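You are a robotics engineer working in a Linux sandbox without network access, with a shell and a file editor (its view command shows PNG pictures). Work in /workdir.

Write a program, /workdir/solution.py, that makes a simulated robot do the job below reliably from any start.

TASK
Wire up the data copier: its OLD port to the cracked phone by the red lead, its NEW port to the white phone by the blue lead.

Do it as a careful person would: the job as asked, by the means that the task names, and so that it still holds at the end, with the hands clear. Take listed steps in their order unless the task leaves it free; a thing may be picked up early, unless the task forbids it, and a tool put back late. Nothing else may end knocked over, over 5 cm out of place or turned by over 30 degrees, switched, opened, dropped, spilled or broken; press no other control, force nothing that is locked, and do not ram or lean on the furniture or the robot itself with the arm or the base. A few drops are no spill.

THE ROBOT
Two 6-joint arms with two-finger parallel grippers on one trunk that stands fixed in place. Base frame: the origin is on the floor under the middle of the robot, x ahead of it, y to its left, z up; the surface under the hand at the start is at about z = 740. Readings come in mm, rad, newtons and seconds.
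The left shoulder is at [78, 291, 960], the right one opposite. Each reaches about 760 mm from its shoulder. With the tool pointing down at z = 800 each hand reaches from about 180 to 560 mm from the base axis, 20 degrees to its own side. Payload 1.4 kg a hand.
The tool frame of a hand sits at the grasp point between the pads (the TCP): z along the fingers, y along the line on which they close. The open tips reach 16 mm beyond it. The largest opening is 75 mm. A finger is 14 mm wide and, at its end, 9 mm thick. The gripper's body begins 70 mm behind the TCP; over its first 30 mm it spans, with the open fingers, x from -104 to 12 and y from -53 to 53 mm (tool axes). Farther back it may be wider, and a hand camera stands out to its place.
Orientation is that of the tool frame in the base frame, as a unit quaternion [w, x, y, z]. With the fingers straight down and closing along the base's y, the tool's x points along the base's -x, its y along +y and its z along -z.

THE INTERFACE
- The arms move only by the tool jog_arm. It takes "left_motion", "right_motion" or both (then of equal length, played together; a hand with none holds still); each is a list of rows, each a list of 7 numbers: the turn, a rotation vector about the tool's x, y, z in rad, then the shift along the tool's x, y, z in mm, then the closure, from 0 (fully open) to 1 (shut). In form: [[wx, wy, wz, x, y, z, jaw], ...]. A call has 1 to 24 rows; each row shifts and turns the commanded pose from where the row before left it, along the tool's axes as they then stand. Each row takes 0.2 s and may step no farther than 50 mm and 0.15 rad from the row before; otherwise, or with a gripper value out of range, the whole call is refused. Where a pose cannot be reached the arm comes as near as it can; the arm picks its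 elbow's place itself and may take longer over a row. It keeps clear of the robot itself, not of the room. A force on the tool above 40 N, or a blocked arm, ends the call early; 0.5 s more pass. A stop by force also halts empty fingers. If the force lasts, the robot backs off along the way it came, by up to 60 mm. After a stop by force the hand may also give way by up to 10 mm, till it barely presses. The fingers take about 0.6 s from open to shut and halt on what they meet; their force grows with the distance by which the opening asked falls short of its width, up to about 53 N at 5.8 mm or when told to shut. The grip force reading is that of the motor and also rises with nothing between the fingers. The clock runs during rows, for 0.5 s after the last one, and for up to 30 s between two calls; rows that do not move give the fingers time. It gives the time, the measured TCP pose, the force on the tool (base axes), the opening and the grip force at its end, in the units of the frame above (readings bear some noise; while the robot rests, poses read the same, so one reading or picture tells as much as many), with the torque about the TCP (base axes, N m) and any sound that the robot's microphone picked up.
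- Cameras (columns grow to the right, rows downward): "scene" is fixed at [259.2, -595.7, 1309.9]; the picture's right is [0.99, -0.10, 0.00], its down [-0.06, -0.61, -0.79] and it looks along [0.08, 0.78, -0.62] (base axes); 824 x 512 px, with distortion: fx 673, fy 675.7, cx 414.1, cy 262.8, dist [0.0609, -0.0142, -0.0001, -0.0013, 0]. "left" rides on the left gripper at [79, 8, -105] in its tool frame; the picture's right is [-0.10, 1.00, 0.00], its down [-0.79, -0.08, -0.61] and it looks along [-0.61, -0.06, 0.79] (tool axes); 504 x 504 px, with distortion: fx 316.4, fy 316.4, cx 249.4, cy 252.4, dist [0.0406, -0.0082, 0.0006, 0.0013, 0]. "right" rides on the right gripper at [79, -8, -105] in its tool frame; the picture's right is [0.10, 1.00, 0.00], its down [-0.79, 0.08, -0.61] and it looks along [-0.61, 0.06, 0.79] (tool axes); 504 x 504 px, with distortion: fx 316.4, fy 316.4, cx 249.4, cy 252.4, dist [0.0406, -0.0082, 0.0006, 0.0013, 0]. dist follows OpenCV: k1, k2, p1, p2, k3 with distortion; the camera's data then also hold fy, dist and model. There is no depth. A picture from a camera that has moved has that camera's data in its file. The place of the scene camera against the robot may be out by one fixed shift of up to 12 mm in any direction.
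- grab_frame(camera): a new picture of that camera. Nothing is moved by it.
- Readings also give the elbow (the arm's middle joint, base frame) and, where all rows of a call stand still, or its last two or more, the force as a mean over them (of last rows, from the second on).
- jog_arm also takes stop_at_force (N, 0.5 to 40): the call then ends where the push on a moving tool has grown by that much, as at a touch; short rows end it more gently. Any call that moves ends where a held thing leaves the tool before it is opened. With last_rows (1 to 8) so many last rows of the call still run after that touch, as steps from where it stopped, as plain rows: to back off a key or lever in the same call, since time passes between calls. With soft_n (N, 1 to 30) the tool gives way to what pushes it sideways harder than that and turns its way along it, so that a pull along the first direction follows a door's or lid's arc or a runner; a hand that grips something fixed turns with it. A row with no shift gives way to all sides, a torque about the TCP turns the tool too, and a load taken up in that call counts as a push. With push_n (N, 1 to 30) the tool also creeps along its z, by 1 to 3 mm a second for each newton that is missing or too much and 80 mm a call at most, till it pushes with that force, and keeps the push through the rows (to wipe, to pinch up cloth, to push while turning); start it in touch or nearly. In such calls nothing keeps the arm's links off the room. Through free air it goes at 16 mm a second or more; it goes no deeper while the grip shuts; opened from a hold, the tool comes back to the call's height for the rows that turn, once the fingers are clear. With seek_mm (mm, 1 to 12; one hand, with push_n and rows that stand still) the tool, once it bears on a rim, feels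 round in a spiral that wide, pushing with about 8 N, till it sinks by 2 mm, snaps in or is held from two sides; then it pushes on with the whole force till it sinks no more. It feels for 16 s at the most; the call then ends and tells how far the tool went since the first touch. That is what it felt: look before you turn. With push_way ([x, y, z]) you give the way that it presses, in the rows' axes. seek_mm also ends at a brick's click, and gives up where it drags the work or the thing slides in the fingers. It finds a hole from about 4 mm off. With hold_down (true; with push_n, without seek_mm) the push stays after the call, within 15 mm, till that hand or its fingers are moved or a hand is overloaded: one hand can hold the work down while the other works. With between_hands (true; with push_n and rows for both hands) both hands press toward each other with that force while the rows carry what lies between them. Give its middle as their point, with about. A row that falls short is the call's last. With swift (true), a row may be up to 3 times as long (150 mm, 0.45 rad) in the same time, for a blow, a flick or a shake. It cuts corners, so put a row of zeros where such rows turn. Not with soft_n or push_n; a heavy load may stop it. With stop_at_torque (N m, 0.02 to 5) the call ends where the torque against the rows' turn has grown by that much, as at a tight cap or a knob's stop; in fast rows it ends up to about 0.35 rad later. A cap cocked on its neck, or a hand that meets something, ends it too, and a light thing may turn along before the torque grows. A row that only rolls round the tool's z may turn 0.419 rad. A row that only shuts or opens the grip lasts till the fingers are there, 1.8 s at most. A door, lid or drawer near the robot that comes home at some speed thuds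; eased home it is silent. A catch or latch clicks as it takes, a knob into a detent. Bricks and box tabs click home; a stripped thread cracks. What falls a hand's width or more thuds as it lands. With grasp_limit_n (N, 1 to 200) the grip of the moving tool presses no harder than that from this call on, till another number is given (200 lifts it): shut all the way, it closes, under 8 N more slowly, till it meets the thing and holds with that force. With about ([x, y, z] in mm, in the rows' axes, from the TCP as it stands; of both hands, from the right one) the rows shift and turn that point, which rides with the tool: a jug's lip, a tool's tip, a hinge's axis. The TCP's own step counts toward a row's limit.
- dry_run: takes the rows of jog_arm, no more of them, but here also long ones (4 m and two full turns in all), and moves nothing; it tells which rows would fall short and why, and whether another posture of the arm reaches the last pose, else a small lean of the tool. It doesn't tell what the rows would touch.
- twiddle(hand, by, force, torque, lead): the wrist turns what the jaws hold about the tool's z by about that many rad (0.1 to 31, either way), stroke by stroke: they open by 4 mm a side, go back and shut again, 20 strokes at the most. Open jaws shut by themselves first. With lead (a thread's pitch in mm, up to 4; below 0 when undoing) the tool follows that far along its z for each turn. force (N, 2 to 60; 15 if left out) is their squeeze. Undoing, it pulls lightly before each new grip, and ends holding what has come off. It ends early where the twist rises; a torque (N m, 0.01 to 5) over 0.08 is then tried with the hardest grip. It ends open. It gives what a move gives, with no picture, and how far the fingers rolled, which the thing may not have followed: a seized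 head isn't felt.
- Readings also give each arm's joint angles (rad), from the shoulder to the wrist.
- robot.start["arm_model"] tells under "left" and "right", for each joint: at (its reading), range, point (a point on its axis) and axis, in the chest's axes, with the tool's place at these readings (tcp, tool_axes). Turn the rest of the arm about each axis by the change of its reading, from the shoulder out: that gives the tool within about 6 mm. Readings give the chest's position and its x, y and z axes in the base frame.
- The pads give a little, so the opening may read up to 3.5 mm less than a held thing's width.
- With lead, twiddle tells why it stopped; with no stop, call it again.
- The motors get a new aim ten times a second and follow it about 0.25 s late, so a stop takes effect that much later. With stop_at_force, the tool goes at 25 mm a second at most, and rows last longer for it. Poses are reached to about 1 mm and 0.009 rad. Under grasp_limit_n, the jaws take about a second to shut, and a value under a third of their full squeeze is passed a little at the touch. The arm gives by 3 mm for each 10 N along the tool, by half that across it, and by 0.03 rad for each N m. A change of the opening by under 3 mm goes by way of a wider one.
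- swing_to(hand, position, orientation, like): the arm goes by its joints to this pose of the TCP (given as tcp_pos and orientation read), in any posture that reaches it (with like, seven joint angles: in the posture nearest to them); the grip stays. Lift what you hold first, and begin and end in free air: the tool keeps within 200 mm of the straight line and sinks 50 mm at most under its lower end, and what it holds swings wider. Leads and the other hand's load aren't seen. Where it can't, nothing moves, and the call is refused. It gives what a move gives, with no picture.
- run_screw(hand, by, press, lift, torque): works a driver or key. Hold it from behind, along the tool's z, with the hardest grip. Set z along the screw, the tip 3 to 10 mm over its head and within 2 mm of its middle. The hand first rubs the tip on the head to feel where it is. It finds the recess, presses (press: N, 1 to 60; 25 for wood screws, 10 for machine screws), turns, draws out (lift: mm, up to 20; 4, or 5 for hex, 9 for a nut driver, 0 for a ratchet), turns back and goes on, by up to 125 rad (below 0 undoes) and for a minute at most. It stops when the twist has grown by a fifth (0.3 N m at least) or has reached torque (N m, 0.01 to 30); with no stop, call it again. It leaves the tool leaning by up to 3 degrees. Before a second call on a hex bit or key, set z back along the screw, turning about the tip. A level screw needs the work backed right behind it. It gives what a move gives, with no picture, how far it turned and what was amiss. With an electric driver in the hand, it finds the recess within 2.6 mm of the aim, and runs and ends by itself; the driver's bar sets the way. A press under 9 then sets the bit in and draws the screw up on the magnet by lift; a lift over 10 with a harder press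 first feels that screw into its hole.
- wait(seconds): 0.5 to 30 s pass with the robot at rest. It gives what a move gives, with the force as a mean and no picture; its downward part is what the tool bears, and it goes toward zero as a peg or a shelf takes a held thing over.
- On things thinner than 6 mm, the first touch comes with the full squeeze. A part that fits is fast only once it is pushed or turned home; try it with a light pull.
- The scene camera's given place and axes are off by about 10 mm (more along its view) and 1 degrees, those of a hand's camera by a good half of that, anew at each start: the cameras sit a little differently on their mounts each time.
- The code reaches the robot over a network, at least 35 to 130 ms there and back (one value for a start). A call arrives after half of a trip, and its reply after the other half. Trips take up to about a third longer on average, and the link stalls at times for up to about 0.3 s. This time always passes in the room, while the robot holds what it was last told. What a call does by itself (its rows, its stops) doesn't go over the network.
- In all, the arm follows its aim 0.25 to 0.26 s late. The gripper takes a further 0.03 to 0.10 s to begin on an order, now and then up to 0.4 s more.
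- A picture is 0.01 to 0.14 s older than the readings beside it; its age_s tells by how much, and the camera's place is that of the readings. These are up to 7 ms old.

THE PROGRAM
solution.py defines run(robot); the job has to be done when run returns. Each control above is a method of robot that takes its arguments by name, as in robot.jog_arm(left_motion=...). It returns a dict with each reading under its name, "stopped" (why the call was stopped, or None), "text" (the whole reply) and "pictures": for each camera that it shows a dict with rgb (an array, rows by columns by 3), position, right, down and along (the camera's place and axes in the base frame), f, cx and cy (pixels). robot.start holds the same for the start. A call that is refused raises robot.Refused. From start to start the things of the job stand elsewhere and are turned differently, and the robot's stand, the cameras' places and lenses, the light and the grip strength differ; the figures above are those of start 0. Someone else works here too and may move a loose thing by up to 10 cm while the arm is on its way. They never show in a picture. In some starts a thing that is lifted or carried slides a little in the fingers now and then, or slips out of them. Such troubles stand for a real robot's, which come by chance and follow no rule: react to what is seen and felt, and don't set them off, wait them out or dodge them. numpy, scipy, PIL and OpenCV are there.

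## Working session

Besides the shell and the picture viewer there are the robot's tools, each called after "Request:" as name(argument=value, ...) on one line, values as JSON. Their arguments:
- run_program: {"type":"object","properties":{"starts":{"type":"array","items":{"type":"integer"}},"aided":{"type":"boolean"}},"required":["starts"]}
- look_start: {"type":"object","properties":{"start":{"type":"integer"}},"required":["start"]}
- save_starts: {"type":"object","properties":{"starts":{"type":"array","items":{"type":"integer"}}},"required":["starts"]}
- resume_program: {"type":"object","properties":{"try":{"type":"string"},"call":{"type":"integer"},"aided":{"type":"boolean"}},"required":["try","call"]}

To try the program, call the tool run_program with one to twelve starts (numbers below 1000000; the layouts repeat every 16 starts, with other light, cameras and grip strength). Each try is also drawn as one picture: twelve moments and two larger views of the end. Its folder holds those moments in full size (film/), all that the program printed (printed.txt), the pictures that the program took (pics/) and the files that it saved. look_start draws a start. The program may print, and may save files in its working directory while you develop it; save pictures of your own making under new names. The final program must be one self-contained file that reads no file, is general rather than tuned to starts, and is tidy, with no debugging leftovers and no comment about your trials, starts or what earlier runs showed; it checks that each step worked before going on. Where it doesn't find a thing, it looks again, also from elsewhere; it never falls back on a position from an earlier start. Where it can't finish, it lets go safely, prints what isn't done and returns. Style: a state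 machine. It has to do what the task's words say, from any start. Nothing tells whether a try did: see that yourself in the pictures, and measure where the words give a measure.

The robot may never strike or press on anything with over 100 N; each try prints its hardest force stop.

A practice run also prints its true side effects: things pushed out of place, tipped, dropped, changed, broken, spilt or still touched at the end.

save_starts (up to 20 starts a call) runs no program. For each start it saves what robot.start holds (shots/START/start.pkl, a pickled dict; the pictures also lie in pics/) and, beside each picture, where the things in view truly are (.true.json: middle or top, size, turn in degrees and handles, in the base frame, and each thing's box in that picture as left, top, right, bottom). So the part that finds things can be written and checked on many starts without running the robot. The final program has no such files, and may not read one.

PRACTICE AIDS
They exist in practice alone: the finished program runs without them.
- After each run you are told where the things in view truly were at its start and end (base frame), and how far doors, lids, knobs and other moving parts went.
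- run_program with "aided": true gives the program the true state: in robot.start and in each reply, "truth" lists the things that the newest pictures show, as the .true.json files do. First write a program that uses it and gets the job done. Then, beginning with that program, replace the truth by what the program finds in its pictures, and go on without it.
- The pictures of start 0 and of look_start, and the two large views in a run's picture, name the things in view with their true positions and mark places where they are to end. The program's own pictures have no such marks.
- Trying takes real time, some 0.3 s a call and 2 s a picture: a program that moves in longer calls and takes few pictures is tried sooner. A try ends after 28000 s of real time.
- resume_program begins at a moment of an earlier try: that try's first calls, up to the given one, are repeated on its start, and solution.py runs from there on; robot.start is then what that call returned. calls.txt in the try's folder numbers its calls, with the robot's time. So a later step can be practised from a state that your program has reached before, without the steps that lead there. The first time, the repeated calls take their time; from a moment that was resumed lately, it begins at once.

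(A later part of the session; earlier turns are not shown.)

```bash
cd /workdir && cat vis.py models.py dev.py trace.py.txt mk.sh exp.sh
```

```text
import numpy as np, cv2
from scipy.spatial import ConvexHull
from scipy.spatial.transform import Rotation as Rot

TABLE_Z = 740.0
DEGREE = np.pi / 180

def rotation(vector):
    return cv2.Rodrigues(np.asarray(vector, float))[0]

def rotvec(matrix):
    return Rot.from_matrix(matrix).as_rotvec()

def frame(position=(0, 0, 0), axes=np.eye(3)):
    pose = np.eye(4)
    pose[:3, :3], pose[:3, 3] = axes, position
    return pose

def axes_from(rows):
    """The rotation whose x, y and z axes are nearest to these three vectors."""
    return Rot.from_matrix(np.array(rows, float).T).as_matrix()

def inverse(pose):
    return frame(-pose[:3, :3].T @ pose[:3, 3], pose[:3, :3].T)

def apply(pose, points):
    return np.asarray(points, float) @ pose[:3, :3].T + pose[:3, 3]

def nudge(pose, step):
    """The pose shifted by step[:3] and turned by step[3:], both in its own axes."""
    return pose @ frame(step[:3], rotation(step[3:]))

def offset(pose, other):
    """The step that nudges pose into other."""
    between = inverse(pose) @ other
    return np.r_[between[:3, 3], rotvec(between[:3, :3])]

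def level(x, y, z, yaw):
    return frame((x, y, z), rotation((0, 0, yaw)))

def yaw_of(pose):
    return float(np.arctan2(pose[1, 0], pose[0, 0]))

TABLE, UNKNOWN, METAL, BLACK, SCREEN, WHITE, RED, BLUE, FINGER, IGNORE = range(10)

def contrast_table():
    """For each pair of finishes, the mix of R, G and B that is higher on the first."""
    mix = np.zeros((10, 10, 3))
    def rule(firsts, seconds, weights):
        for a in firsts:
            for b in seconds:
                mix[a, b], mix[b, a] = weights, np.negative(weights)
    grey = (1 / 3, 1 / 3, 1 / 3)
    rule([WHITE, METAL], [BLACK, FINGER], grey)
    rule([WHITE], [SCREEN], grey)
    rule([UNKNOWN], [FINGER], grey)
    rule([TABLE], [METAL, WHITE, SCREEN], (-0.8, 1.3, -0.5))
    rule([TABLE], [BLACK, FINGER], (-0.5, 1.2, -0.2))
    rule([RED], [TABLE, UNKNOWN, METAL, BLACK, SCREEN, WHITE, FINGER, BLUE], (0.6, -0.4, -0.2))
    rule([BLUE], [TABLE, UNKNOWN, METAL, BLACK, SCREEN, WHITE, FINGER], (-0.4, -0.35, 0.75))
    return mix

CONTRAST = contrast_table()

def box(xs, ys, zs, corner=0.0, bevel=0.0, upright=2):
    """Vertices of a box, its edges along one axis rounded by corner, the others by bevel."""
    spans = np.sort(np.array([xs, ys, zs], float), axis=1)
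    a, b = [axis for axis in range(3) if axis != upright]
    arc = np.linspace(0, np.pi / 2, 4 if corner > 3 else 3 if corner else 1)
    levels = [(bevel, 0), (0.29 * bevel, 0.29 * bevel), (0, bevel)] if bevel else [(0, 0)]
    points = []
    for inset, drop in levels:
        for height in (spans[upright, 0] + drop, spans[upright, 1] - drop):
            for i, j in ((0, 0), (0, 1), (1, 0), (1, 1)):
                for angle in arc:
                    point = np.full(3, height)
                    point[a] = spans[a, i] + (1 - 2 * i) * (corner - (corner - inset) * np.cos(angle))
                    point[b] = spans[b, j] + (1 - 2 * j) * (corner - (corner - inset) * np.sin(angle))
                    points.append(point)
    return np.array(points)

class Solid:
    def __init__(self, vertices, finish, weight=1.0):
        self.vertices, self.finish, self.weight = np.asarray(vertices, float), finish, weight
        self.planes = np.unique(ConvexHull(self.vertices).equations.round(5), axis=0)

class Picture:
    def __init__(self, shot):
        lens = np.array([[shot['f'], 0, shot['cx']], [0, shot.get('fy', shot['f']), shot['cy']], [0, 0, 1.]])
        self.focal, self.centre = lens[[0, 1], [0, 1]], lens[:2, 2]
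        self.size = np.array(shot['rgb'].shape[1::-1])
        maps = cv2.initUndistortRectifyMap(lens, np.asarray(shot.get('dist', [0] * 5), float), None, lens, tuple(self.size), cv2.CV_32FC1)
        self.rgb = cv2.remap(np.asarray(shot['rgb'], np.float32), *maps, cv2.INTER_CUBIC, borderMode=cv2.BORDER_REPLICATE)
        self.rgb = cv2.GaussianBlur(self.rgb, (0, 0), 0.6)
        self.told = frame(shot['position'], axes_from([shot['right'], shot['down'], shot['along']]))
        red, green, blue = cv2.split(self.rgb)
        self.masks = {RED: (red > 1.65 * green + 8) & (red > 1.65 * blue + 8), BLUE: (blue > 1.5 * red + 8) & (blue > 1.22 * green + 6)}
    def project(self, points):
        return points[:, :2] / points[:, 2:] * self.focal + self.centre
    def rays(self, pixels):
        pixels = np.asarray(pixels, float).reshape(-1, 2)
        return np.c_[(pixels - self.centre) / self.focal, np.ones(len(pixels))]
    def sample(self, pixels):
        pixels = pixels.astype(np.float32)
        return cv2.remap(self.rgb, pixels[..., 0], pixels[..., 1], cv2.INTER_LINEAR, borderMode=cv2.BORDER_REPLICATE)

def cast(picture, camera, things, pixels):
    """What each pixel shows: the index of the thing and of its solid, its finish and its depth."""
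    rays = picture.rays(pixels)
    sink = -(rays @ camera[2, :3])
    depth = np.where(sink > 0.02, (camera[2, 3] - TABLE_Z + 0.3) / np.maximum(sink, 0.02), 1e5)
    finish = np.where(depth < 1e5, TABLE, UNKNOWN)
    owner = np.full((len(rays), 2), -1)
    for t, (solids, pose) in enumerate(things):
        to_thing = inverse(pose) @ camera
        to_camera, ways = inverse(to_thing), rays @ to_thing[:3, :3].T
        for s, solid in enumerate(solids):
            corners = apply(to_camera, solid.vertices)
            near = np.arange(len(rays))
            if corners[:, 2].max() < 1: continue
            if corners[:, 2].min() > 1:
                outline = picture.project(corners)
                near = np.flatnonzero(((pixels >= outline.min(0)) & (pixels <= outline.max(0))).all(1))
            slope = ways[near] @ solid.planes[:, :3].T
            reach = -(solid.planes[:, :3] @ to_thing[:3, 3] + solid.planes[:, 3]) / np.where(slope == 0, 1e-9, slope)
            enter, leave = np.where(slope < 0, reach, 0).max(1), np.where(slope >= 0, reach, 1e6).min(1)
            hit = (enter <= leave) & (enter < depth[near])
            depth[near[hit]], finish[near[hit]], owner[near[hit]] = enter[hit], solid.finish, (t, s)
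    return owner, finish, depth

def outline_points(picture, camera, things, wanted, spacing=3.0):
    """Points on the visible outlines of the wanted things, with the contrast that each should show."""
    found = []
    for t in wanted:
        solids, pose = things[t]
        to_camera = inverse(camera) @ pose
        for s, solid in enumerate(solids):
            corners = apply(to_camera, solid.vertices)
            if not solid.weight or corners[:, 2].min() < 15:
                continue
            flat = picture.project(corners)
            ring = cv2.convexHull(flat.astype(np.float32), returnPoints=False).ravel()
            after = np.roll(ring, -1)
            sides = flat[after] - flat[ring]
            lengths = np.maximum(np.linalg.norm(sides, axis=1), 1e-6)
            ends = np.cumsum(lengths)
            marks = np.arange(spacing / 2, min(ends[-1], 4000), spacing)
            k = np.searchsorted(ends, marks)
            share = 1 - (ends[k] - marks) / lengths[k]
            z0, z1 = corners[ring[k], 2], corners[after[k], 2]
            share = (share * z0 / (share * z0 + (1 - share) * z1))[:, None]
            local = solid.vertices[ring[k]] * (1 - share) + solid.vertices[after[k]] * share
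            normal = np.c_[sides[k, 1], -sides[k, 0]] / lengths[k, None]
            found.append(np.c_[local, picture.project(apply(to_camera, local)), normal, np.tile([t, s, solid.weight], (len(k), 1)), ring[k], after[k], share])
    found = np.vstack(found) if found else np.zeros((0, 13))
    found = found[((found[:, 3:5] > 4) & (found[:, 3:5] < picture.size - 5)).all(1)]
    pixel, normal, n = found[:, 3:5], found[:, 5:7], len(found)
    along = normal[:, ::-1] * (1, -1)
    probes = [pixel - 0.3 * normal, pixel + 0.3 * normal, pixel + 0.3 * normal + 1.5 * along, pixel + 0.3 * normal - 1.5 * along, pixel + 3 * normal, pixel - 3 * normal]
    owner, finish, depth = cast(picture, camera, things, np.vstack(probes))
    owner, finish, depth = owner.reshape(6, n, 2), finish.reshape(6, n), depth.reshape(6, n)
    finish[(finish == TABLE) & (depth > depth[0] + 260)] = UNKNOWN
    mix = CONTRAST[finish[0], finish[1]]
    keep = (owner[0] == found[:, 7:9]).all(1) & mix.any(1) & (finish[2] == finish[1]) & (finish[3] == finish[1])
    keep &= ~((owner[1:, :, 0] != owner[0, :, 0]) & (owner[1:, :, 0] >= 0) & (depth[1:] < depth[0] - 3)).any(0)
    for colour, mask in picture.masks.items():
        stray = cv2.dilate(mask.astype(np.uint8), np.ones((5, 5), np.uint8))[pixel[:, 1].round().astype(int), pixel[:, 0].round().astype(int)] > 0
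        keep &= ~stray | (finish == colour).any(0)
    found = found[keep]
    return dict(local=found[:, :3], pixel=found[:, 3:5], normal=found[:, 5:7], thing=found[:, 7].astype(int), solid=found[:, 8].astype(int), weight=found[:, 9], mix=mix[keep], bary=found[:, 10:13])

def find_edges(picture, points, reach):
    """For each outline point, how far along its normal the edge lies, and how sure that is."""
    steps = np.arange(-reach - 1, reach + 1.01, 0.5)
    normal = points['normal']
    line = points['pixel'][:, None] + steps[None, :, None] * normal[:, None]
    along = (normal[:, ::-1] * (1, -1))[:, None]
    colours = (picture.sample(line) + picture.sample(line + along) + picture.sample(line - along)) / 3
    profile = np.einsum('nkc,nc->nk', colours, points['mix'])
    fall, steps = profile[:, :-2] - profile[:, 2:], steps[1:-1]
    peak = (fall[:, 1:-1] >= fall[:, :-2]) & (fall[:, 1:-1] > fall[:, 2:])
    score = np.where(peak, np.clip(fall[:, 1:-1], 0, 25), 0) * np.exp(-(steps[1:-1] / reach) ** 2)
    k, n = score.argmax(1) + 1, np.arange(len(fall))
    before, top, after = fall[n, k - 1], fall[n, k], fall[n, k + 1]
    shift = steps[k] + 0.25 * (before - after) / np.minimum(before - 2 * top + after, -1e-6)
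    sure = np.where(score.max(1) > 0, np.clip((top - 2.0) / 6.0, 0, 1), 0)
    return np.where(sure > 0, shift, 0), sure

def edge_slopes(picture, points_in_camera, normal):
    """How the edge's place along its normal changes as the point moves in the camera's axes."""
    x, y, z = points_in_camera.T
    n = normal * picture.focal
    return np.c_[n[:, 0] / z, n[:, 1] / z, -(n[:, 0] * x + n[:, 1] * y) / z ** 2]

def best_shift(picture, points, reach):
    """The shift in the picture at which the outline fits best."""
    smooth = cv2.GaussianBlur(picture.rgb, (0, 0), 1.2)
    gx, gy = cv2.Sobel(smooth, -1, 1, 0, scale=0.125), cv2.Sobel(smooth, -1, 0, 1, scale=0.125)
    r = int(reach)
    gx, gy = [cv2.copyMakeBorder(g, r, r, r, r, cv2.BORDER_CONSTANT) for g in (gx, gy)]
    total = np.zeros((2 * r + 1, 2 * r + 1), np.float32)
    for (u, v), (nx, ny), mix in zip(points['pixel'].round().astype(int), points['normal'].astype(np.float32), points['mix'].astype(np.float32)):
        window = np.s_[v:v + 2 * r + 1, u:u + 2 * r + 1]
        dx, dy = gx[window] @ mix, gy[window] @ mix
        total += np.clip(-(dx * nx + dy * ny) - np.abs(dx * ny - dy * nx), 0, 5)
    v, u = np.unravel_index(total.argmax(), total.shape)
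    return np.array([u - r, v - r])
from vis import *

def span(middle, half):
    return middle - half, middle + half

def copier_solids():
    """Origin: on the table under the middle of the port face; x points into the device."""
    solids = [Solid(box((0, 88.8), span(0, 64.8), (0, 59.9), 1.5, 1.5), BLACK, 0.5),
              Solid(box((-0.05, 0), span(0, 63.4), (2.0, 58.6)), WHITE)]
    for y, colour in ((32, RED), (-32, BLUE)):
        solids += [Solid(box((-0.1, 0), span(y, 25.0), (21.1, 56.6), 2.8, upright=0), colour),
                   Solid(box((-0.15, 0), span(y, 22.9), (23.2, 54.5), 1.5, upright=0), WHITE),
                   Solid(box((-0.2, 0), span(y, 6.7), span(38.8, 2.9)), BLACK, 3),
                   Solid(box((-0.2, 0), span(y, 15), (3.5, 20.2)), IGNORE, 0),
                   Solid(box((3.7, 29.3), span(y, 24.7), (59.9, 60), 2.5), colour)]
    return solids

def phone_solids(finish):
    """A phone in its holder. Origin: on the table under its port; x points into the phone."""
    solids = [Solid(box((6.5, 153.6), span(0, 45.5), (0, 6.2)), METAL, 0.3),
              Solid(box((14.5, 140), span(0, 29.5), (6.2, 27.2)), BLACK),
              Solid(box((0, 155.5), span(0, 37.8), (27.2, 40.6), 9.9, 1.5), finish),
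              Solid(box((3.8, 149.8), span(0, 34.1), (40.6, 40.7)), SCREEN)]
    if finish == BLACK:
        solids += [Solid(box((-0.1, 0), span(0, 5.8), span(33.7, 3.0)), WHITE, 3),
                   Solid(box((-0.2, 0), span(0, 4.3), span(33.7, 1.3)), BLACK, 3)]
    else:
        solids += [Solid(box((-0.2, 0), span(0, 5.0), span(33.7, 1.85)), BLACK, 5)]
    for side in (1, -1):
        solids += [Solid(box((66.3, 104.8), (side * 38.2, side * 44.7), (6.2, 37.3)), BLACK),
                   Solid(box((69.4, 91.3), (side * 45.5, side * 67.7), (0, 3.2)), METAL)]
    return solids

def plate_solids():
    """The plate on which the arms stand, in the chest's frame."""
    return [Solid(box((-160, 159), span(0, 420), (-101.5, -41.5)), BLACK, 0.1)]

class PlugKind:
    def __init__(self, length, width, height, shell_length, shell_width, shell_height):
        self.length, self.width, self.height = length, width, height
        self.shell_length, self.shell_width, self.shell_height = shell_length, shell_width, shell_height

WIDE = PlugKind(30, 17, 9, 10, 12, 4.5)
SMALL = PlugKind(26, 13, 8, 8, 8.3, 2.6)

def plug_solids(kind, colour):
    """Origin: the middle of the shoulder between body and metal shell; x points to the tip."""
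    turn = np.arange(10) * np.pi / 5
    def rod(x0, r0, x1, r1):
        return np.vstack([np.c_[np.full(10, x), r * np.cos(turn), r * np.sin(turn)] for x, r in ((x0, r0), (x1, r1))])
    return [Solid(box((-kind.length, 0), span(0, kind.width / 2), span(0, kind.height / 2), 2.4, 2.4, upright=0), colour),
            Solid(box((0, kind.shell_length), span(0, kind.shell_width / 2), span(0, kind.shell_height / 2)), METAL, 0.3),
            Solid(rod(-kind.length, 3.3, -kind.length - 8, 2.5), colour, 0.5),
            Solid(rod(-kind.length - 8, 2.6, -kind.length - 14, 3.0), colour, 0)]

FINGER_SECTIONS = [(16, 7, -5.3, 2.7), (-11, 7, -26, 7.4), (-55, 7, -57, 25.2), (-58, 7, -104, 25)]

def hand_solids(opening):
    """The fingers, from sections (z, rear x, front x, thickness), and the gripper's body, in the tool frame."""
    solids = [Solid(box((-104, 12), (-65, 65), (-110, -55)), IGNORE, 0)]
    for side in (1, -1):
        for i in range(3):
            corners = [(x, side * (opening / 2 + y), z) for z, rear, front, thick in FINGER_SECTIONS[i:i + 2]
                       for x in (rear, front) for y in (0, thick)]
            solids.append(Solid(corners, FINGER, (1, 0.3, 0)[i]))
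    return solids
class Spy:
    def __init__(s,robot):
        s.r=robot;s.start=robot.start;s.Refused=robot.Refused;s.log=[('start',robot.start)];s.n=0;s.truth={};s.last=robot.start
    def __getattr__(s,name):
        def call(**k):
            r=getattr(s.r,name)(**k);r['args']=k;s.log.append((name,r));s.n+=bool(r.get('pictures'))
            for t in r.get('truth',[]):s.truth[t['name']]=t
            if 'left_width' in r:s.last=r
            if r.get('stopped') or r.get('heard'):trace('  !!',(r.get('stopped') or '').replace('stopped in ','').replace('the commanded pose is now the measured one',''),r.get('heard') or '')
            for l in r['text'].split('\n'):
                if 'out of reach' in l:trace('  !!',l[:200])
            return r
        return call
plain_run=run
def thaw(robot,run,call):
    """The job as it stood at that call of an earlier run."""
    import glob
    st=pickle.load(open(glob.glob(f'/workdir/runs/{run}*')[0]+'/states.pkl','rb'))[call]
    j=Job.__new__(Job);vars(j).update(st['job']);j.robot=robot;j.world=w=World.__new__(World);vars(w).update(st['world'])
    w.chains={}
    for k,v in st['chains'].items():w.chains[k]=Chain.__new__(Chain);vars(w.chains[k]).update(v)
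    j.hands={}
    for k,v in st['hands'].items():j.hands[k]=Hand(robot,w,k);vars(j.hands[k]).update(v)
    j.grip=j.grip and Grip(*j.grip)
    return j,st['state']
def run(robot):
    trace.spy=Spy(robot);trace.out=open('dev.txt','w')
    try: plain_run(trace.spy)
    finally: pickle.dump(trace.spy.log,open('log.pkl','wb'));pickle.dump(trace.states,open('states.pkl','wb'));trace('END t',trace.spy.last['t'],'cpu',time.process_time());trace.out.close()
import pickle, time, numpy as np
np.set_printoptions(precision=1,suppress=True,linewidth=200)
def deg(v): return np.asarray(v)*[1,1,1,57.3,57.3,57.3]
class Trace:
    spy=None;fit=None;score=None;route=None;out=None
    def __call__(s,*a):
        if s.spy: print(f'c{len(s.spy.log)-1} p{s.spy.n}',*[round(x,2) if isinstance(x,float) else x for x in a],file=s.out,flush=True)
        else: print(*a)
    states={}
    def state(s,j,state):
        import copy
        s('STATE',state.__name__,j.name)
        if not s.spy:return
        job={k:v for k,v in vars(j).items() if k not in('robot','world','hands')};job['grip']=j.grip and tuple(j.grip)
        s.states[len(s.spy.log)-1]=copy.deepcopy(dict(state=state.__name__,job=job,world={k:v for k,v in vars(j.world).items() if k!='chains'},chains={k:vars(c) for k,c in j.world.chains.items()},hands={k:{a:b for a,b in vars(h).items() if a not in('robot','world','chain')} for k,h in j.hands.items()}))
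    def truth(s,name):
        t=s.spy and s.spy.truth.get(name);return t and(*t['centre'],(t.get('yaw',0)+270)%360-180,t.get('tilt'))
    def plug(s,w,name):
        k=PLUGS[name].kind;P=w.pose(name)
        s('   ',name,apply(P,((k.shell_length-k.length-8)/2,0,0)),Rot.from_matrix(P[:3,:3]).as_euler('ZYX',degrees=True),s.truth(name) or '')
    def grip(s,j):
        T=j.grip.tool;s('  grip',j.name,j.grip.side,'tilt',round(np.degrees(np.arcsin(-T[2,0]))),'turn',round(np.degrees(np.arctan2(-T[0,1],T[1,1]))),'stranded',j.stranded)
    def held(s,j):
        w=j.world;H=w.poses[j.name];r=s.spy.last
        s('   tip',deg(offset(w.port(j.name),w.tool()@j.tip())),'H',H[[0,2],3],round(np.degrees(np.arctan2(H[2,0],-H[0,0])),1),s.fit[2],s.score,'F',(np.array(r[w.side+'_contact_force'])@w.poses['copier'][:3,:3]).round(),(s.truth(j.name) or [''])[-1])
trace=Trace()
#!/bin/bash
# usage: mk.sh [extra files] -> solution.py (development build with trace + Spy)
cat trace.py.txt vis.py models.py arm.py world.py sight.py plan.py rig.py job.py "$@" dev.py | grep -vE "^from (vis|models|arm|world|sight|rig|plan|job) import" > solution.py; python3 -c "import solution"
#!/bin/bash
sed 's/^c[0-9]* p[0-9]* *//' runs/$1*/dev.txt | awk '/^\(/{printf "%-18s",$0;next}{print}' | cut -c1-140
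```

Request:
run_program(starts=[9,14], aided=true)

```text
start 9: the program ran to its end; ended at 198 s after 137 calls; force stops 0; side effects: wc blue lead a is still touched; picture: runs/014_start9/film.png
truly, at the start (base frame, mm): red data lead middle [449.0, 81.0, 742.0]; wide red plug middle [516.0, -14.0, 744.0], turned -93.0 degrees; small red plug middle [546.0, 138.0, 744.0], turned -111.0 degrees; blue data lead middle [259.0, -77.0, 742.0]; wide blue plug middle [360.0, -20.0, 744.0], turned -112.0 degrees; small blue plug middle [323.0, -170.0, 744.0], turned -94.0 degrees; mailer left inner wall middle [199.0, -303.0, 741.0], turned to 0.0 degrees (shut 90.0, open 0.0); mailer left wall top middle [174.0, -328.0, 741.0], turned to 0.0 degrees (shut 90.0, open 0.0); mailer left outer wall middle [149.0, -353.0, 741.0], turned to -0.0 degrees (shut 90.0, open 0.0)
truly, at the end (base frame, mm): red data lead middle [488.0, 21.0, 765.0]; wide red plug middle [492.0, -94.0, 780.0], turned -134.0 degrees; small red plug middle [601.0, 14.0, 774.0], turned -135.0 degrees; blue data lead middle [320.0, -111.0, 758.0]; wide blue plug middle [446.0, -138.0, 781.0], turned -135.0 degrees; small blue plug middle [317.0, -198.0, 744.0], turned -116.0 degrees; mailer right lid wing middle [103.0, -649.0, 741.0], turned to 0.0 degrees (shut 90.0, open 0.0); mailer left inner wall middle [199.0, -303.0, 741.0], turned to 0.0 degrees (shut 90.0, open 0.0); mailer lid middle [181.0, -570.0, 741.0], turned to -0.0 degrees (shut 90.0, open 0.0); label feeder middle [-70.0, -821.0, 777.0], turned -135.0 degrees; mailer leaflet middle [314.0, -773.0, 873.0], turned -135.0 degrees; mailer tuck flap middle [240.0, -630.0, 741.0], turned to -0.0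 degrees (shut 90.0, open 0.0); mailer right inner wall middle [-86.0, -588.0, 741.0], turned to 0.0 degrees (shut 90.0, open 0.0); mailer left wall top middle [174.0, -328.0, 741.0], turned to 0.0 degrees (shut 90.0, open 0.0); mailer left outer wall middle [149.0, -353.0, 741.0], turned to -0.0 degrees (shut 90.0, open 0.0); wrapped phone middle [-180.0, -633.0, 748.0], turned -133.0 degrees
truly, parts that move: mailer left inner wall turns from 90 (shut) to 0 (open) degrees: 0 at the start, 0 to 0 on the way, 0 at the end; mailer left wall top turns from 90 (shut) to 0 (open) degrees: 0 at the start, 0 to 0 on the way, 0 at the end; mailer left outer wall turns from 90 (shut) to 0 (open) degrees: -0 at the start, -0 to -0 on the way, -0 at the end; mailer lid turns from 90 (shut) to 0 (open) degrees: -0 at the start, -0 to -0 on the way, -0 at the end; mailer tuck flap turns from 90 (shut) to 0 (open) degrees: -0 at the start, -0 to -0 on the way, -0 at the end; mailer left lid wing turns from 90 (shut) to 0 (open) degrees: 0 at the start, 0 to 0 on the way, 0 at the end; mailer back wall turns from 90 (shut) to 0 (open) degrees: -0 at the start, -0 to -0 on the way, -0 at the end; mailer left back ear turns from 90 (shut) to 0 (open) degrees: 0 at the start, 0 to 0 on the way, 0 at the end
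wide blue plug: the plug is not seen in the fingers

start 14: the program ran to its end; ended at 1791 s after 1400 calls; force stops 0; side effects: wc red lead b is still touched; picture: runs/014_start14/film.png
truly, at the start (base frame, mm): red data lead middle [393.0, 143.0, 742.0]; wide red plug middle [399.0, 27.0, 744.0], turned -125.0 degrees; small red plug middle [505.0, 140.0, 744.0], turned -143.0 degrees; blue data lead middle [258.0, -69.0, 742.0]; wide blue plug middle [373.0, -52.0, 744.0], turned -133.0 degrees; small blue plug middle [284.0, -179.0, 744.0], turned -115.0 degrees; mailer left lid wing middle [260.0, -421.0, 741.0], turned to 0.0 degrees (shut 90.0, open 0.0); mailer lid middle [181.0, -500.0, 741.0], turned to -0.0 degrees (shut 90.0, open 0.0); mailer left back ear middle [203.0, -352.0, 741.0], turned to 0.0 degrees (shut 90.0, open 0.0); mailer tuck flap middle [241.0, -559.0, 741.0], turned to -0.0 degrees (shut 90.0, open 0.0); mailer back wall middle [120.0, -438.0, 741.0], turned to -0.0 degrees (shut 90.0, open 0.0); mailer leaflet middle [314.0, -703.0, 873.0], turned -135.0 degrees; mailer left outer wall middle [149.0, -282.0, 741.0], turned to -0.0 degrees (shut 90.0, open 0.0); mailer left wall top middle [175.0, -257.0, 741.0], turned to 0.0 degrees (shut 90.0, open 0.0); mailer left inner wall middle [199.0, -232.0, 741.0], turned to 0.0 degrees (shut 90.0, open 0.0)
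truly, at the end (base frame, mm): red data lead middle [486.0, 89.0, 762.0]; wide red plug middle [490.0, -24.0, 778.0], turned -129.0 degrees; small red plug middle [601.0, 85.0, 774.0], turned -135.0 degrees; blue data lead middle [258.0, -69.0, 742.0]; wide blue plug middle [373.0, -52.0, 744.0], turned -133.0 degrees; small blue plug middle [284.0, -179.0, 744.0], turned -115.0 degrees; label feeder middle [-70.0, -750.0, 777.0], turned -135.0 degrees; mailer leaflet middle [314.0, -703.0, 873.0], turned -135.0 degrees; mailer tuck flap middle [241.0, -559.0, 741.0], turned to -0.0 degrees (shut 90.0, open 0.0); boxed cable middle [-205.0, -665.0, 748.0], turned -132.0 degrees; black mended phone middle [-221.0, -832.0, 755.0], turned 42.0 degrees
truly, parts that move: mailer left lid wing turns from 90 (shut) to 0 (open) degrees: 0 at the start, 0 to 0 on the way, 0 at the end; mailer lid turns from 90 (shut) to 0 (open) degrees: -0 at the start, -0 to -0 on the way, -0 at the end; mailer left back ear turns from 90 (shut) to 0 (open) degrees: 0 at the start, 0 to 0 on the way, 0 at the end; mailer tuck flap turns from 90 (shut) to 0 (open) degrees: -0 at the start, -0 to -0 on the way, -0 at the end; mailer back wall turns from 90 (shut) to 0 (open) degrees: -0 at the start, -0 to -0 on the way, -0 at the end; mailer left outer wall turns from 90 (shut) to 0 (open) degrees: -0 at the start, -0 to -0 on the way, -0 at the end; mailer left wall top turns from 90 (shut) to 0 (open) degrees: 0 at the start, 0 to 0 on the way, 0 at the end; mailer left inner wall turns from 90 (shut) to 0 (open) degrees: 0 at the start, 0 to 0 on the way, 0 at the end
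small red plug: the tip has left the port
```

```bash
cd /workdir && cut -c1-170 runs/014_start9/dev.txt
```

```text
c0 p0 STATE survey None
c0 p0 hand right (108.49999999999997, 0.4331797235023042)
c0 p0 hand left (136.0, 0.8713235294117645)
c3 p0 travel left (1, np.float64(45.7)) err [ 0.2 -1.4  1.2 -0.1  0.2 -0.1]
c4 p1 copier 0.0
c5 p1 travel left (1, np.float64(45.2)) err [ 0.2 -0.5  1.5 -0.2  0.2 -0.3]
c6 p2 copier 0.83
c6 p2 cracked phone 0.92 [  0.  185.2  -0.   -0.   -0.   -0. ]
c6 p2 white phone 0.91 [  -0.2 -185.1   -0.     0.    -0.    -0.3]
c6 p2  patch [328. 106.] [('wide red plug', 0.9), ('small red plug', 0.46)]
c6 p2     wide red plug [522.1  -6.5 744.5] [-0.6  0.1 -0.8] (516.0, -14.0, 744.0, -3.0, 90)
c6 p2  patch [161.  15.] [('wide blue plug', 0.86), ('small blue plug', 0.52)]
c6 p2  patch [ 75. 154.] [('wide blue plug', 0.45), ('small blue plug', 0.72)]
c6 p2     small blue plug [ 336.5 -173.5  744. ] [-3.   0.1  4.3] (323.0, -170.0, 744.0, -4.0, 90)
c6 p2 STATE choose None
c6 p2 STATE locate wide red plug
c7 p2 travel left (1, np.float64(117.9)) err [ 1.7  0.4  3.6  0.1  0.4 -0.1]
c8 p3  patch [318. 128.] [('wide red plug', 0.39), ('small red plug', 0.89)]
c8 p3  patch [173. 226.] [('wide red plug', 0.87), ('small red plug', 0.8)]
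c8 p3     small red plug [553.2 150.8 743.8] [-18.9  -0.9  -1.7] (546.0, 138.0, 744.0, -21.0, 90)
c8 p3     wide red plug [528.5  -1.3 744.6] [-0.9  0.5 -0.5] (516.0, -14.0, 744.0, -3.0, 90)
c9 p3 travel left (1, np.float64(92.0)) err [-1.3  1.  -2.6  0.3 -0.5  0.1]
c10 p4  patch [231. 145.] [('wide red plug', 0.9), ('small red plug', 0.73)]
c10 p4     wide red plug [528.1  -1.6 744.7] [-1.5  0.8 -0.5] (516.0, -14.0, 744.0, -3.0, 90)
c10 p4   grip wide red plug left tilt 28 turn 0 stranded None
c10 p4 STATE grasp wide red plug
c11 p4 travel left (1, np.float64(17.8)) err [-1.9  1.  -2.   0.1  0.2  0.1]
c12 p5   miss [ 1.8  2.3 56.2] (9, 705, 0.93) 0.91
c12 p5     wide red plug [528.4  -1.  744.4] [-1.5  0.  -0. ] (516.0, -14.0, 744.0, -3.0, 90)
c14 p6   miss [ 2.4 -1.9 41. ] (6, 682, 0.94) 0.91
c14 p6     wide red plug [528.6  -0.9 744.3] [-1.3 -0.1  0.1] (516.0, -14.0, 744.0, -3.0, 90)
c16 p7   miss [ 0.7 -0.6 11.6] (6, 615, 0.91) 0.91
c16 p7     wide red plug [528.4  -1.  744.2] [-1.5 -0.4 -0.7] (516.0, -14.0, 744.0, -3.0, 90)
c18 p8   miss [-1.1  0.1  0.7] (6, 534, 0.91) 0.9
c18 p8     wide red plug [528.6  -1.2 744.1] [-1.1 -0.4 -0.8] (516.0, -14.0, 744.0, -3.0, 90)
c19 p8   width 15.4
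c21 p9    tip [-40.4  89.6 -15.2   0.3   0.7  42. ] H [-12.6  22.2] 27.6 0.93 0.9 F [ 0.  1. -1.] 89
c21 p9 STATE carry wide red plug
c22 p9 travel left (1, np.float64(2.0)) err [-1.7  1.  -0.7 -0.3  0.4 -0.2]
c23 p10    tip [-7.9  2.7 20.4  0.   0.4  0.5] H [-12.6  22.3] 27.8 0.9 0.92 F [ 2.  0. -1.] 89
c25 p11    tip [-6.8  1.  14.3  0.1 -0.2  0.1] H [-12.6  22.3] 27.6 0.9 0.9 F [0. 1. 1.] 90
c27 p12    tip [-9.   0.5 -1.6  0.1 -0.3  0. ] H [-12.5  22.2] 27.7 0.89 0.88 F [ 8.  1. -1.] 90
c29 p13    tip [-6.3 -0.8 -2.1 -0.2  0.1 -0.1] H [-12.5  22.2] 27.7 0.89 0.8 F [-8. -0.  0.] 90
c31 p14    tip [-3.4 -1.   0.2  0.   0.  -0.2] H [-12.4  22.2] 27.6 0.88 0.76 F [ 6. -0. -1.] 90
c31 p14 STATE enter wide red plug
c33 p15    tip [ 1.4 -0.9  2.6  0.1 -0.2 -0.1] H [-12.5  22.2] 27.6 0.88 0.86 F [-11.  -1.   0.] 90
c35 p16    tip [ 2.6 -0.8  0.5  0.2 -0.4  0. ] H [-12.2  22.4] 27.6 0.88 0.86 F [-7.  0.  1.] 89
c36 p16   rock 7 2 [ 0.   1.7 -3. ]
c37 p17    tip [ 5.2 -0.2  0.5  0.5 -0.5  0.1] H [-12.2  22.3] 27.6 0.89 0.86 F [ 3. -0. -1.] 89
c37 p17 STATE seat wide red plug
c38 p17   !!  snap
c38 p17   rock 12 1 (np.float64(6.163673281418291), 0, 0)
c39 p18    tip [ 9.7 -0.4  0.7  0.4 -0.8 -0.6] H [-12.   22.5] 27.6 0.87 0.67 F [-9.  1. -2.] 88
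c40 p18   rock 14 2 (np.float64(10.73091353094009), 0, 0)
c41 p19    tip [ 9.6 -0.4  0.7  0.5  0.3 -0.5] H [-11.7  22.6] 27.6 0.87 0.81 F [7. 1. 2.] 86
c41 p19 STATE release wide red plug
c43 p20    tip [ 9.6 -0.3  0.7  0.3  0.2  0.1] H [-11.8  22.6] 27.6 0.87 0.78 F [6. 1. 1.] 86
c45 p20 STATE choose wide red plug
c45 p20 STATE locate small red plug
c46 p20 travel left (1, np.float64(2.7)) err [-3.   0.6 -2.7 -0.4  0.1  0.1]
c47 p21  patch [239. 149.] [('small red plug', 0.88)]
c47 p21  patch [  2. 210.] [('small red plug', 0.53)]
c47 p21     small red plug [555.7 146.6 744. ] [-5.  -0.4 -0.4] (548.0, 135.0, 744.0, -6.0, 90)
c47 p21   grip small red plug left tilt 34 turn 0 stranded None
c47 p21 STATE grasp small red plug
c48 p21 travel left (1, np.float64(53.0)) err [ 1.4 -0.4 -1.3 -0.   0.9 -0. ]
c49 p22   miss [-1.9 -1.3 55.9] (6, 246, 0.93) 0.9
c49 p22     small red plug [555.6 146.7 743.6] [-4.8 -2.1  0.1] (548.0, 135.0, 744.0, -6.0, 90)
c51 p23   miss [ 1.2 -1.3 36.1] (6, 217, 0.91) 0.9
c51 p23     small red plug [555.7 146.6 743.5] [-4.7 -2.5  0.3] (548.0, 135.0, 744.0, -6.0, 90)
c53 p24   miss [-2.4 -0.2  9.7] (6, 196, 0.91) 0.9
c53 p24     small red plug [555.9 146.7 743.5] [-4.8 -2.  -0.1] (548.0, 135.0, 744.0, -6.0, 90)
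c55 p25   miss [ 0.6 -0.7  0.4] (6, 194, 0.82) 0.9
c55 p25     small red plug [555.4 146.9 743.5] [-4.8 -1.7 -0.6] (548.0, 135.0, 744.0, -6.0, 90)
c56 p25   width 11.5
c58 p26    tip [-123.8   62.4  -13.6    0.5   -1.1   39.2] H [-7.8 22.2] 33.2 0.93 0.84 F [ 0. -0. -2.] 90
c58 p26 STATE carry small red plug
c59 p26 travel left (1, np.float64(2.0)) err [ 3.   4.  -2.8 -0.4 -0.3 -0.4]
c60 p27    tip [-15.2   5.7  18.5   0.   -0.3   0.8] H [-7.6 22. ] 33.1 0.87 0.89 F [-1. -1.  0.] 89
c62 p28    tip [-14.8   4.7   5.   -0.2   0.3   0.6] H [-7.6 22. ] 33.1 0.89 0.88 F [-3. -2.  2.] 88
c64 p29    tip [-7.5 -2.7 -0.6  0.1 -0.1 -0.3] H [-7.7 22.1] 33.2 0.91 0.89 F [-5. -1.  0.] 89
c66 p30    tip [-3.6 -1.3  1.   0.2 -0.5 -0.3] H [-7.7 21.9] 33.1 0.9 0.9 F [-2. -1.  0.] 89
c68 p31    tip [-3.6 -1.2 -4.1 -0.1  0.3 -0.2] H [-7.7 22. ] 33.2 0.89 0.82 F [ 7.  2. -2.] 88
c68 p31 STATE enter small red plug
c70 p32    tip [ 1.7  0.2  0.8 -0.1 -0.3 -0. ] H [-7.7 22.1] 33.1 0.86 0.91 F [-11.  -3.  -0.] 89
c71 p32   rock 7 1 [0. 0. 0.]
c72 p33    tip [ 2.9  0.4  0.9 -0.  -0.4  0.1] H [-7.6 22. ] 33.1 0.86 0.91 F [-10.  -4.  -0.] 89
c74 p34    tip [ 2.9  0.3  0.8  0.  -0.5  0.1] H [-7.6 22. ] 33.1 0.85 0.91 F [-0.  1.  2.] 89
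c75 p34   rock 7 2 [ 0.  -0.8 -1.8]
c76 p35    tip [ 3.   0.4  0.8 -0.  -0.7 -0. ] H [-7.6 22. ] 33.1 0.85 0.91 F [6. 2. 0.] 89
c78 p36    tip [ 2.9  0.4  0.9  0.2 -0.6  0.1] H [-7.6 22. ] 33.1 0.87 0.91 F [-1.  2. -0.] 89
c79 p36   rock 7 1 [ 0.  -1.6 -3.5]
c80 p37    tip [ 3.4  0.5  1.   0.3 -0.6  0.1] H [-7.7 22. ] 33.1 0.86 0.91 F [ 3.  2. -1.] 89
c82 p38    tip [ 3.6  0.4  0.8  0.3 -0.8  0.1] H [-7.6 22. ] 33.1 0.85 0.91 F [-4. -0.  2.] 89
c83 p38   rock 7 2 [ 0.  -2.5 -5.4]
c84 p39    tip [ 3.7  0.3  0.8  0.1 -1.   0. ] H [-7.6 22. ] 33.1 0.86 0.91 F [-6. -1.  3.] 89
c84 p39 STATE seat small red plug
c85 p39   !!  snap
c85 p39   rock 12 1 (np.float64(4.682099667389284), 0, 0)
c86 p40    tip [ 7.5  0.   0.9  0.2 -1.1  0. ] H [-7.6 21.9] 33.1 0.82 0.91 F [ 8.  3. -1.] 89
c87 p40   rock 14 2 (np.float64(8.477646346546386), 0, 0)
c88 p41    tip [ 7.4 -0.1  0.9 -0.2  0.   0.1] H [-7.6 22. ] 33.1 0.82 0.91 F [-10.  -3.  -0.] 88
c88 p41 STATE release small red plug
c90 p42    tip [ 7.4 -0.2  0.9 -0.1 -0.1  0.1] H [-7.7 22. ] 33.0 0.81 0.91 F [-1.  0.  0.] 88
c92 p42 STATE choose small red plug
c92 p42 STATE locate wide blue plug
c93 p42 travel left (1, np.float64(21.5)) err [ 0.1 -2.3  0.8  0.4  0.2  0.2]
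c94 p43  patch [250. 144.] [('wide blue plug', 0.36), ('small blue plug', 0.79)]
c94 p43     small blue plug [ 339.6 -164.2  744. ] [-3.1 -0.  -0.4] (323.0, -170.0, 744.0, -4.0, 90)
c95 p43 travel left (1, np.float64(52.1)) err [-1.1  1.1 -0.  -0.2  0.5 -0.1]
c96 p44  patch [275.  87.] [('wide blue plug', 0.9), ('small blue plug', 0.47)]
c96 p44  patch [128. 201.] [('wide blue plug', 0.71), ('small blue plug', 0.89)]
c96 p44     wide blue plug [372.9 -13.2 744.3] [-20.6  -0.5  -1.5] (360.0, -20.0, 744.0, -22.0, 90)
c96 p44     small blue plug [ 340.  -163.9  744. ] [-1.6 -0.1  0.6] (323.0, -170.0, 744.0, -4.0, 90)
c96 p44   grip wide blue plug left tilt 28 turn 0 stranded None
c96 p44 STATE grasp wide blue plug
c97 p44 travel left (1, np.float64(50.9)) err [-1.3  0.8  0.5 -0.3  0.4 -0. ]
c98 p45   miss [ 1.2  0.7 56.1] (6, 539, 0.87) 0.91
c98 p45     wide blue plug [373.  -13.5 744.3] [-20.8  -0.4  -0.9] (360.0, -20.0, 744.0, -22.0, 90)
c100 p46   miss [ 0.5  0.8 28.9] (6, 414, 0.85) 0.91
c100 p46     wide blue plug [373.2 -13.8 744.3] [-20.6  -0.3  -0.2] (360.0, -20.0, 744.0, -22.0, 90)
c102 p47   miss [ 0.3  0.7 12.2] (6, 308, 0.87) 0.91
c102 p47     wide blue plug [373.3 -14.  744.3] [-20.5  -0.4  -0.5] (360.0, -20.0, 744.0, -22.0, 90)
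c104 p48   miss [ 1.9 -0.3  1.2] (6, 233, 0.87) 0.9
c104 p48     wide blue plug [373.  -13.7 744.3] [-20.2  -0.2  -0.4] (360.0, -20.0, 744.0, -22.0, 90)
c106 p49   miss [ 1.7 -0.3  1.1] (6, 232, 0.88) 0.9
c106 p49     wide blue plug [372.8 -14.2 744.2] [-20.4  -0.6  -0.7] (360.0, -20.0, 744.0, -22.0, 90)
c108 p50   miss [ 1.6 -0.3  1.2] (6, 234, 0.89) 0.9
c108 p50     wide blue plug [372.7 -14.3 744.2] [-20.4  -0.6  -0.8] (360.0, -20.0, 744.0, -22.0, 90)
c109 p50   width 15.5
c111 p51    tip [-142.7   30.8  -15.4    0.1   -0.    23.9] H [-9.9 21.2] 27.7 0.88 0.86 F [ 4.  0. -1.] 90
c111 p51 STATE carry wide blue plug
c112 p51 travel left (1, np.float64(2.0)) err [ 0.6 -1.8  2.3  0.  -0.2 -0.2]
c113 p52    tip [-9.8 -4.  16.3 -0.1 -0.5 -0.1] H [-10.   21.3] 27.6 0.9 0.91 F [-8. -0. -1.] 90
c115 p53    tip [-10.7  -1.9   3.4   0.    0.1  -0.1] H [-10.   21.3] 27.7 0.9 0.81 F [-0.  0.  0.] 89
c117 p54    tip [-10.5  -1.2  -1.    0.    0.3  -0.1] H [-9.9 21.2] 27.6 0.91 0.88 F [-7.  1.  1.] 89
c119 p55    tip [-3.5  0.5  1.5 -0.2 -0.4  0.1] H [-9.9 21.2] 27.6 0.88 0.75 F [3. 0. 0.] 90
c121 p56    tip [-3.4  0.9  0.6 -0.1 -0.3  0.1] H [-9.9 21.2] 27.6 0.89 0.75 F [ 5.  0. -0.] 90
c121 p56 STATE enter wide blue plug
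c123 p57    tip [ 1.7  1.   3.   0.  -0.1  0. ] H [-9.9 21.2] 27.6 0.89 0.86 F [-10.   0.  -1.] 90
c125 p58    tip [ 2.1  1.2  2.1  0.  -0.2  0.1] H [-9.9 21.2] 27.6 0.9 0.86 F [ 1. -0. -1.] 90
c127 p59    tip [ 2.9  0.7  0.3  0.  -0.5  0. ] H [-9.6 21.3] 27.6 0.88 0.87 F [ 2. -0.  1.] 89
c128 p59   rock 7 1 [ 0.  -4.3 -6. ]
c129 p60    tip [ 5.5  0.1  0.3  0.3 -1.1 -0. ] H [-9.6 21.3] 27.6 0.88 0.81 F [ 5. -0.  2.] 89
c129 p60 STATE seat wide blue plug
c130 p60   rock 12 1 (np.float64(6.499675244776967), 0, 0)
c131 p61    tip [ 6.  -0.1  0.4  0.3 -0.1 -0.6] H [-9.6 21.3] 27.6 0.87 0.86 F [-7.  0.  1.] 88
c132 p61   rock 14 2 (np.float64(6.998201285597723), 0, 0)
c133 p62    tip [ 5.9  0.   0.4  0.1  0.6 -0.9] H [-9.5 21.3] 27.6 0.89 0.86 F [ 6. -2.  1.] 87
c134 p62   rock 14 0 (np.float64(6.900951915801304), 0, 0)
c135 p63    tip [ 6.6 -0.5  0.8 -0.6  0.8 -0.3] H [-9.2 21.5] 27.6 0.87 0.65 F [ 6. -1.  2.] 85
c136 p63   !!  snap
c136 p63   rock 16 1 (np.float64(7.643952058377316), 0, 0)
c137 p64 SETBACK the plug is not seen in the fingers
c137 p64 STATE recover wide blue plug
c137 p64 END t 198.0 cpu 51.61
```

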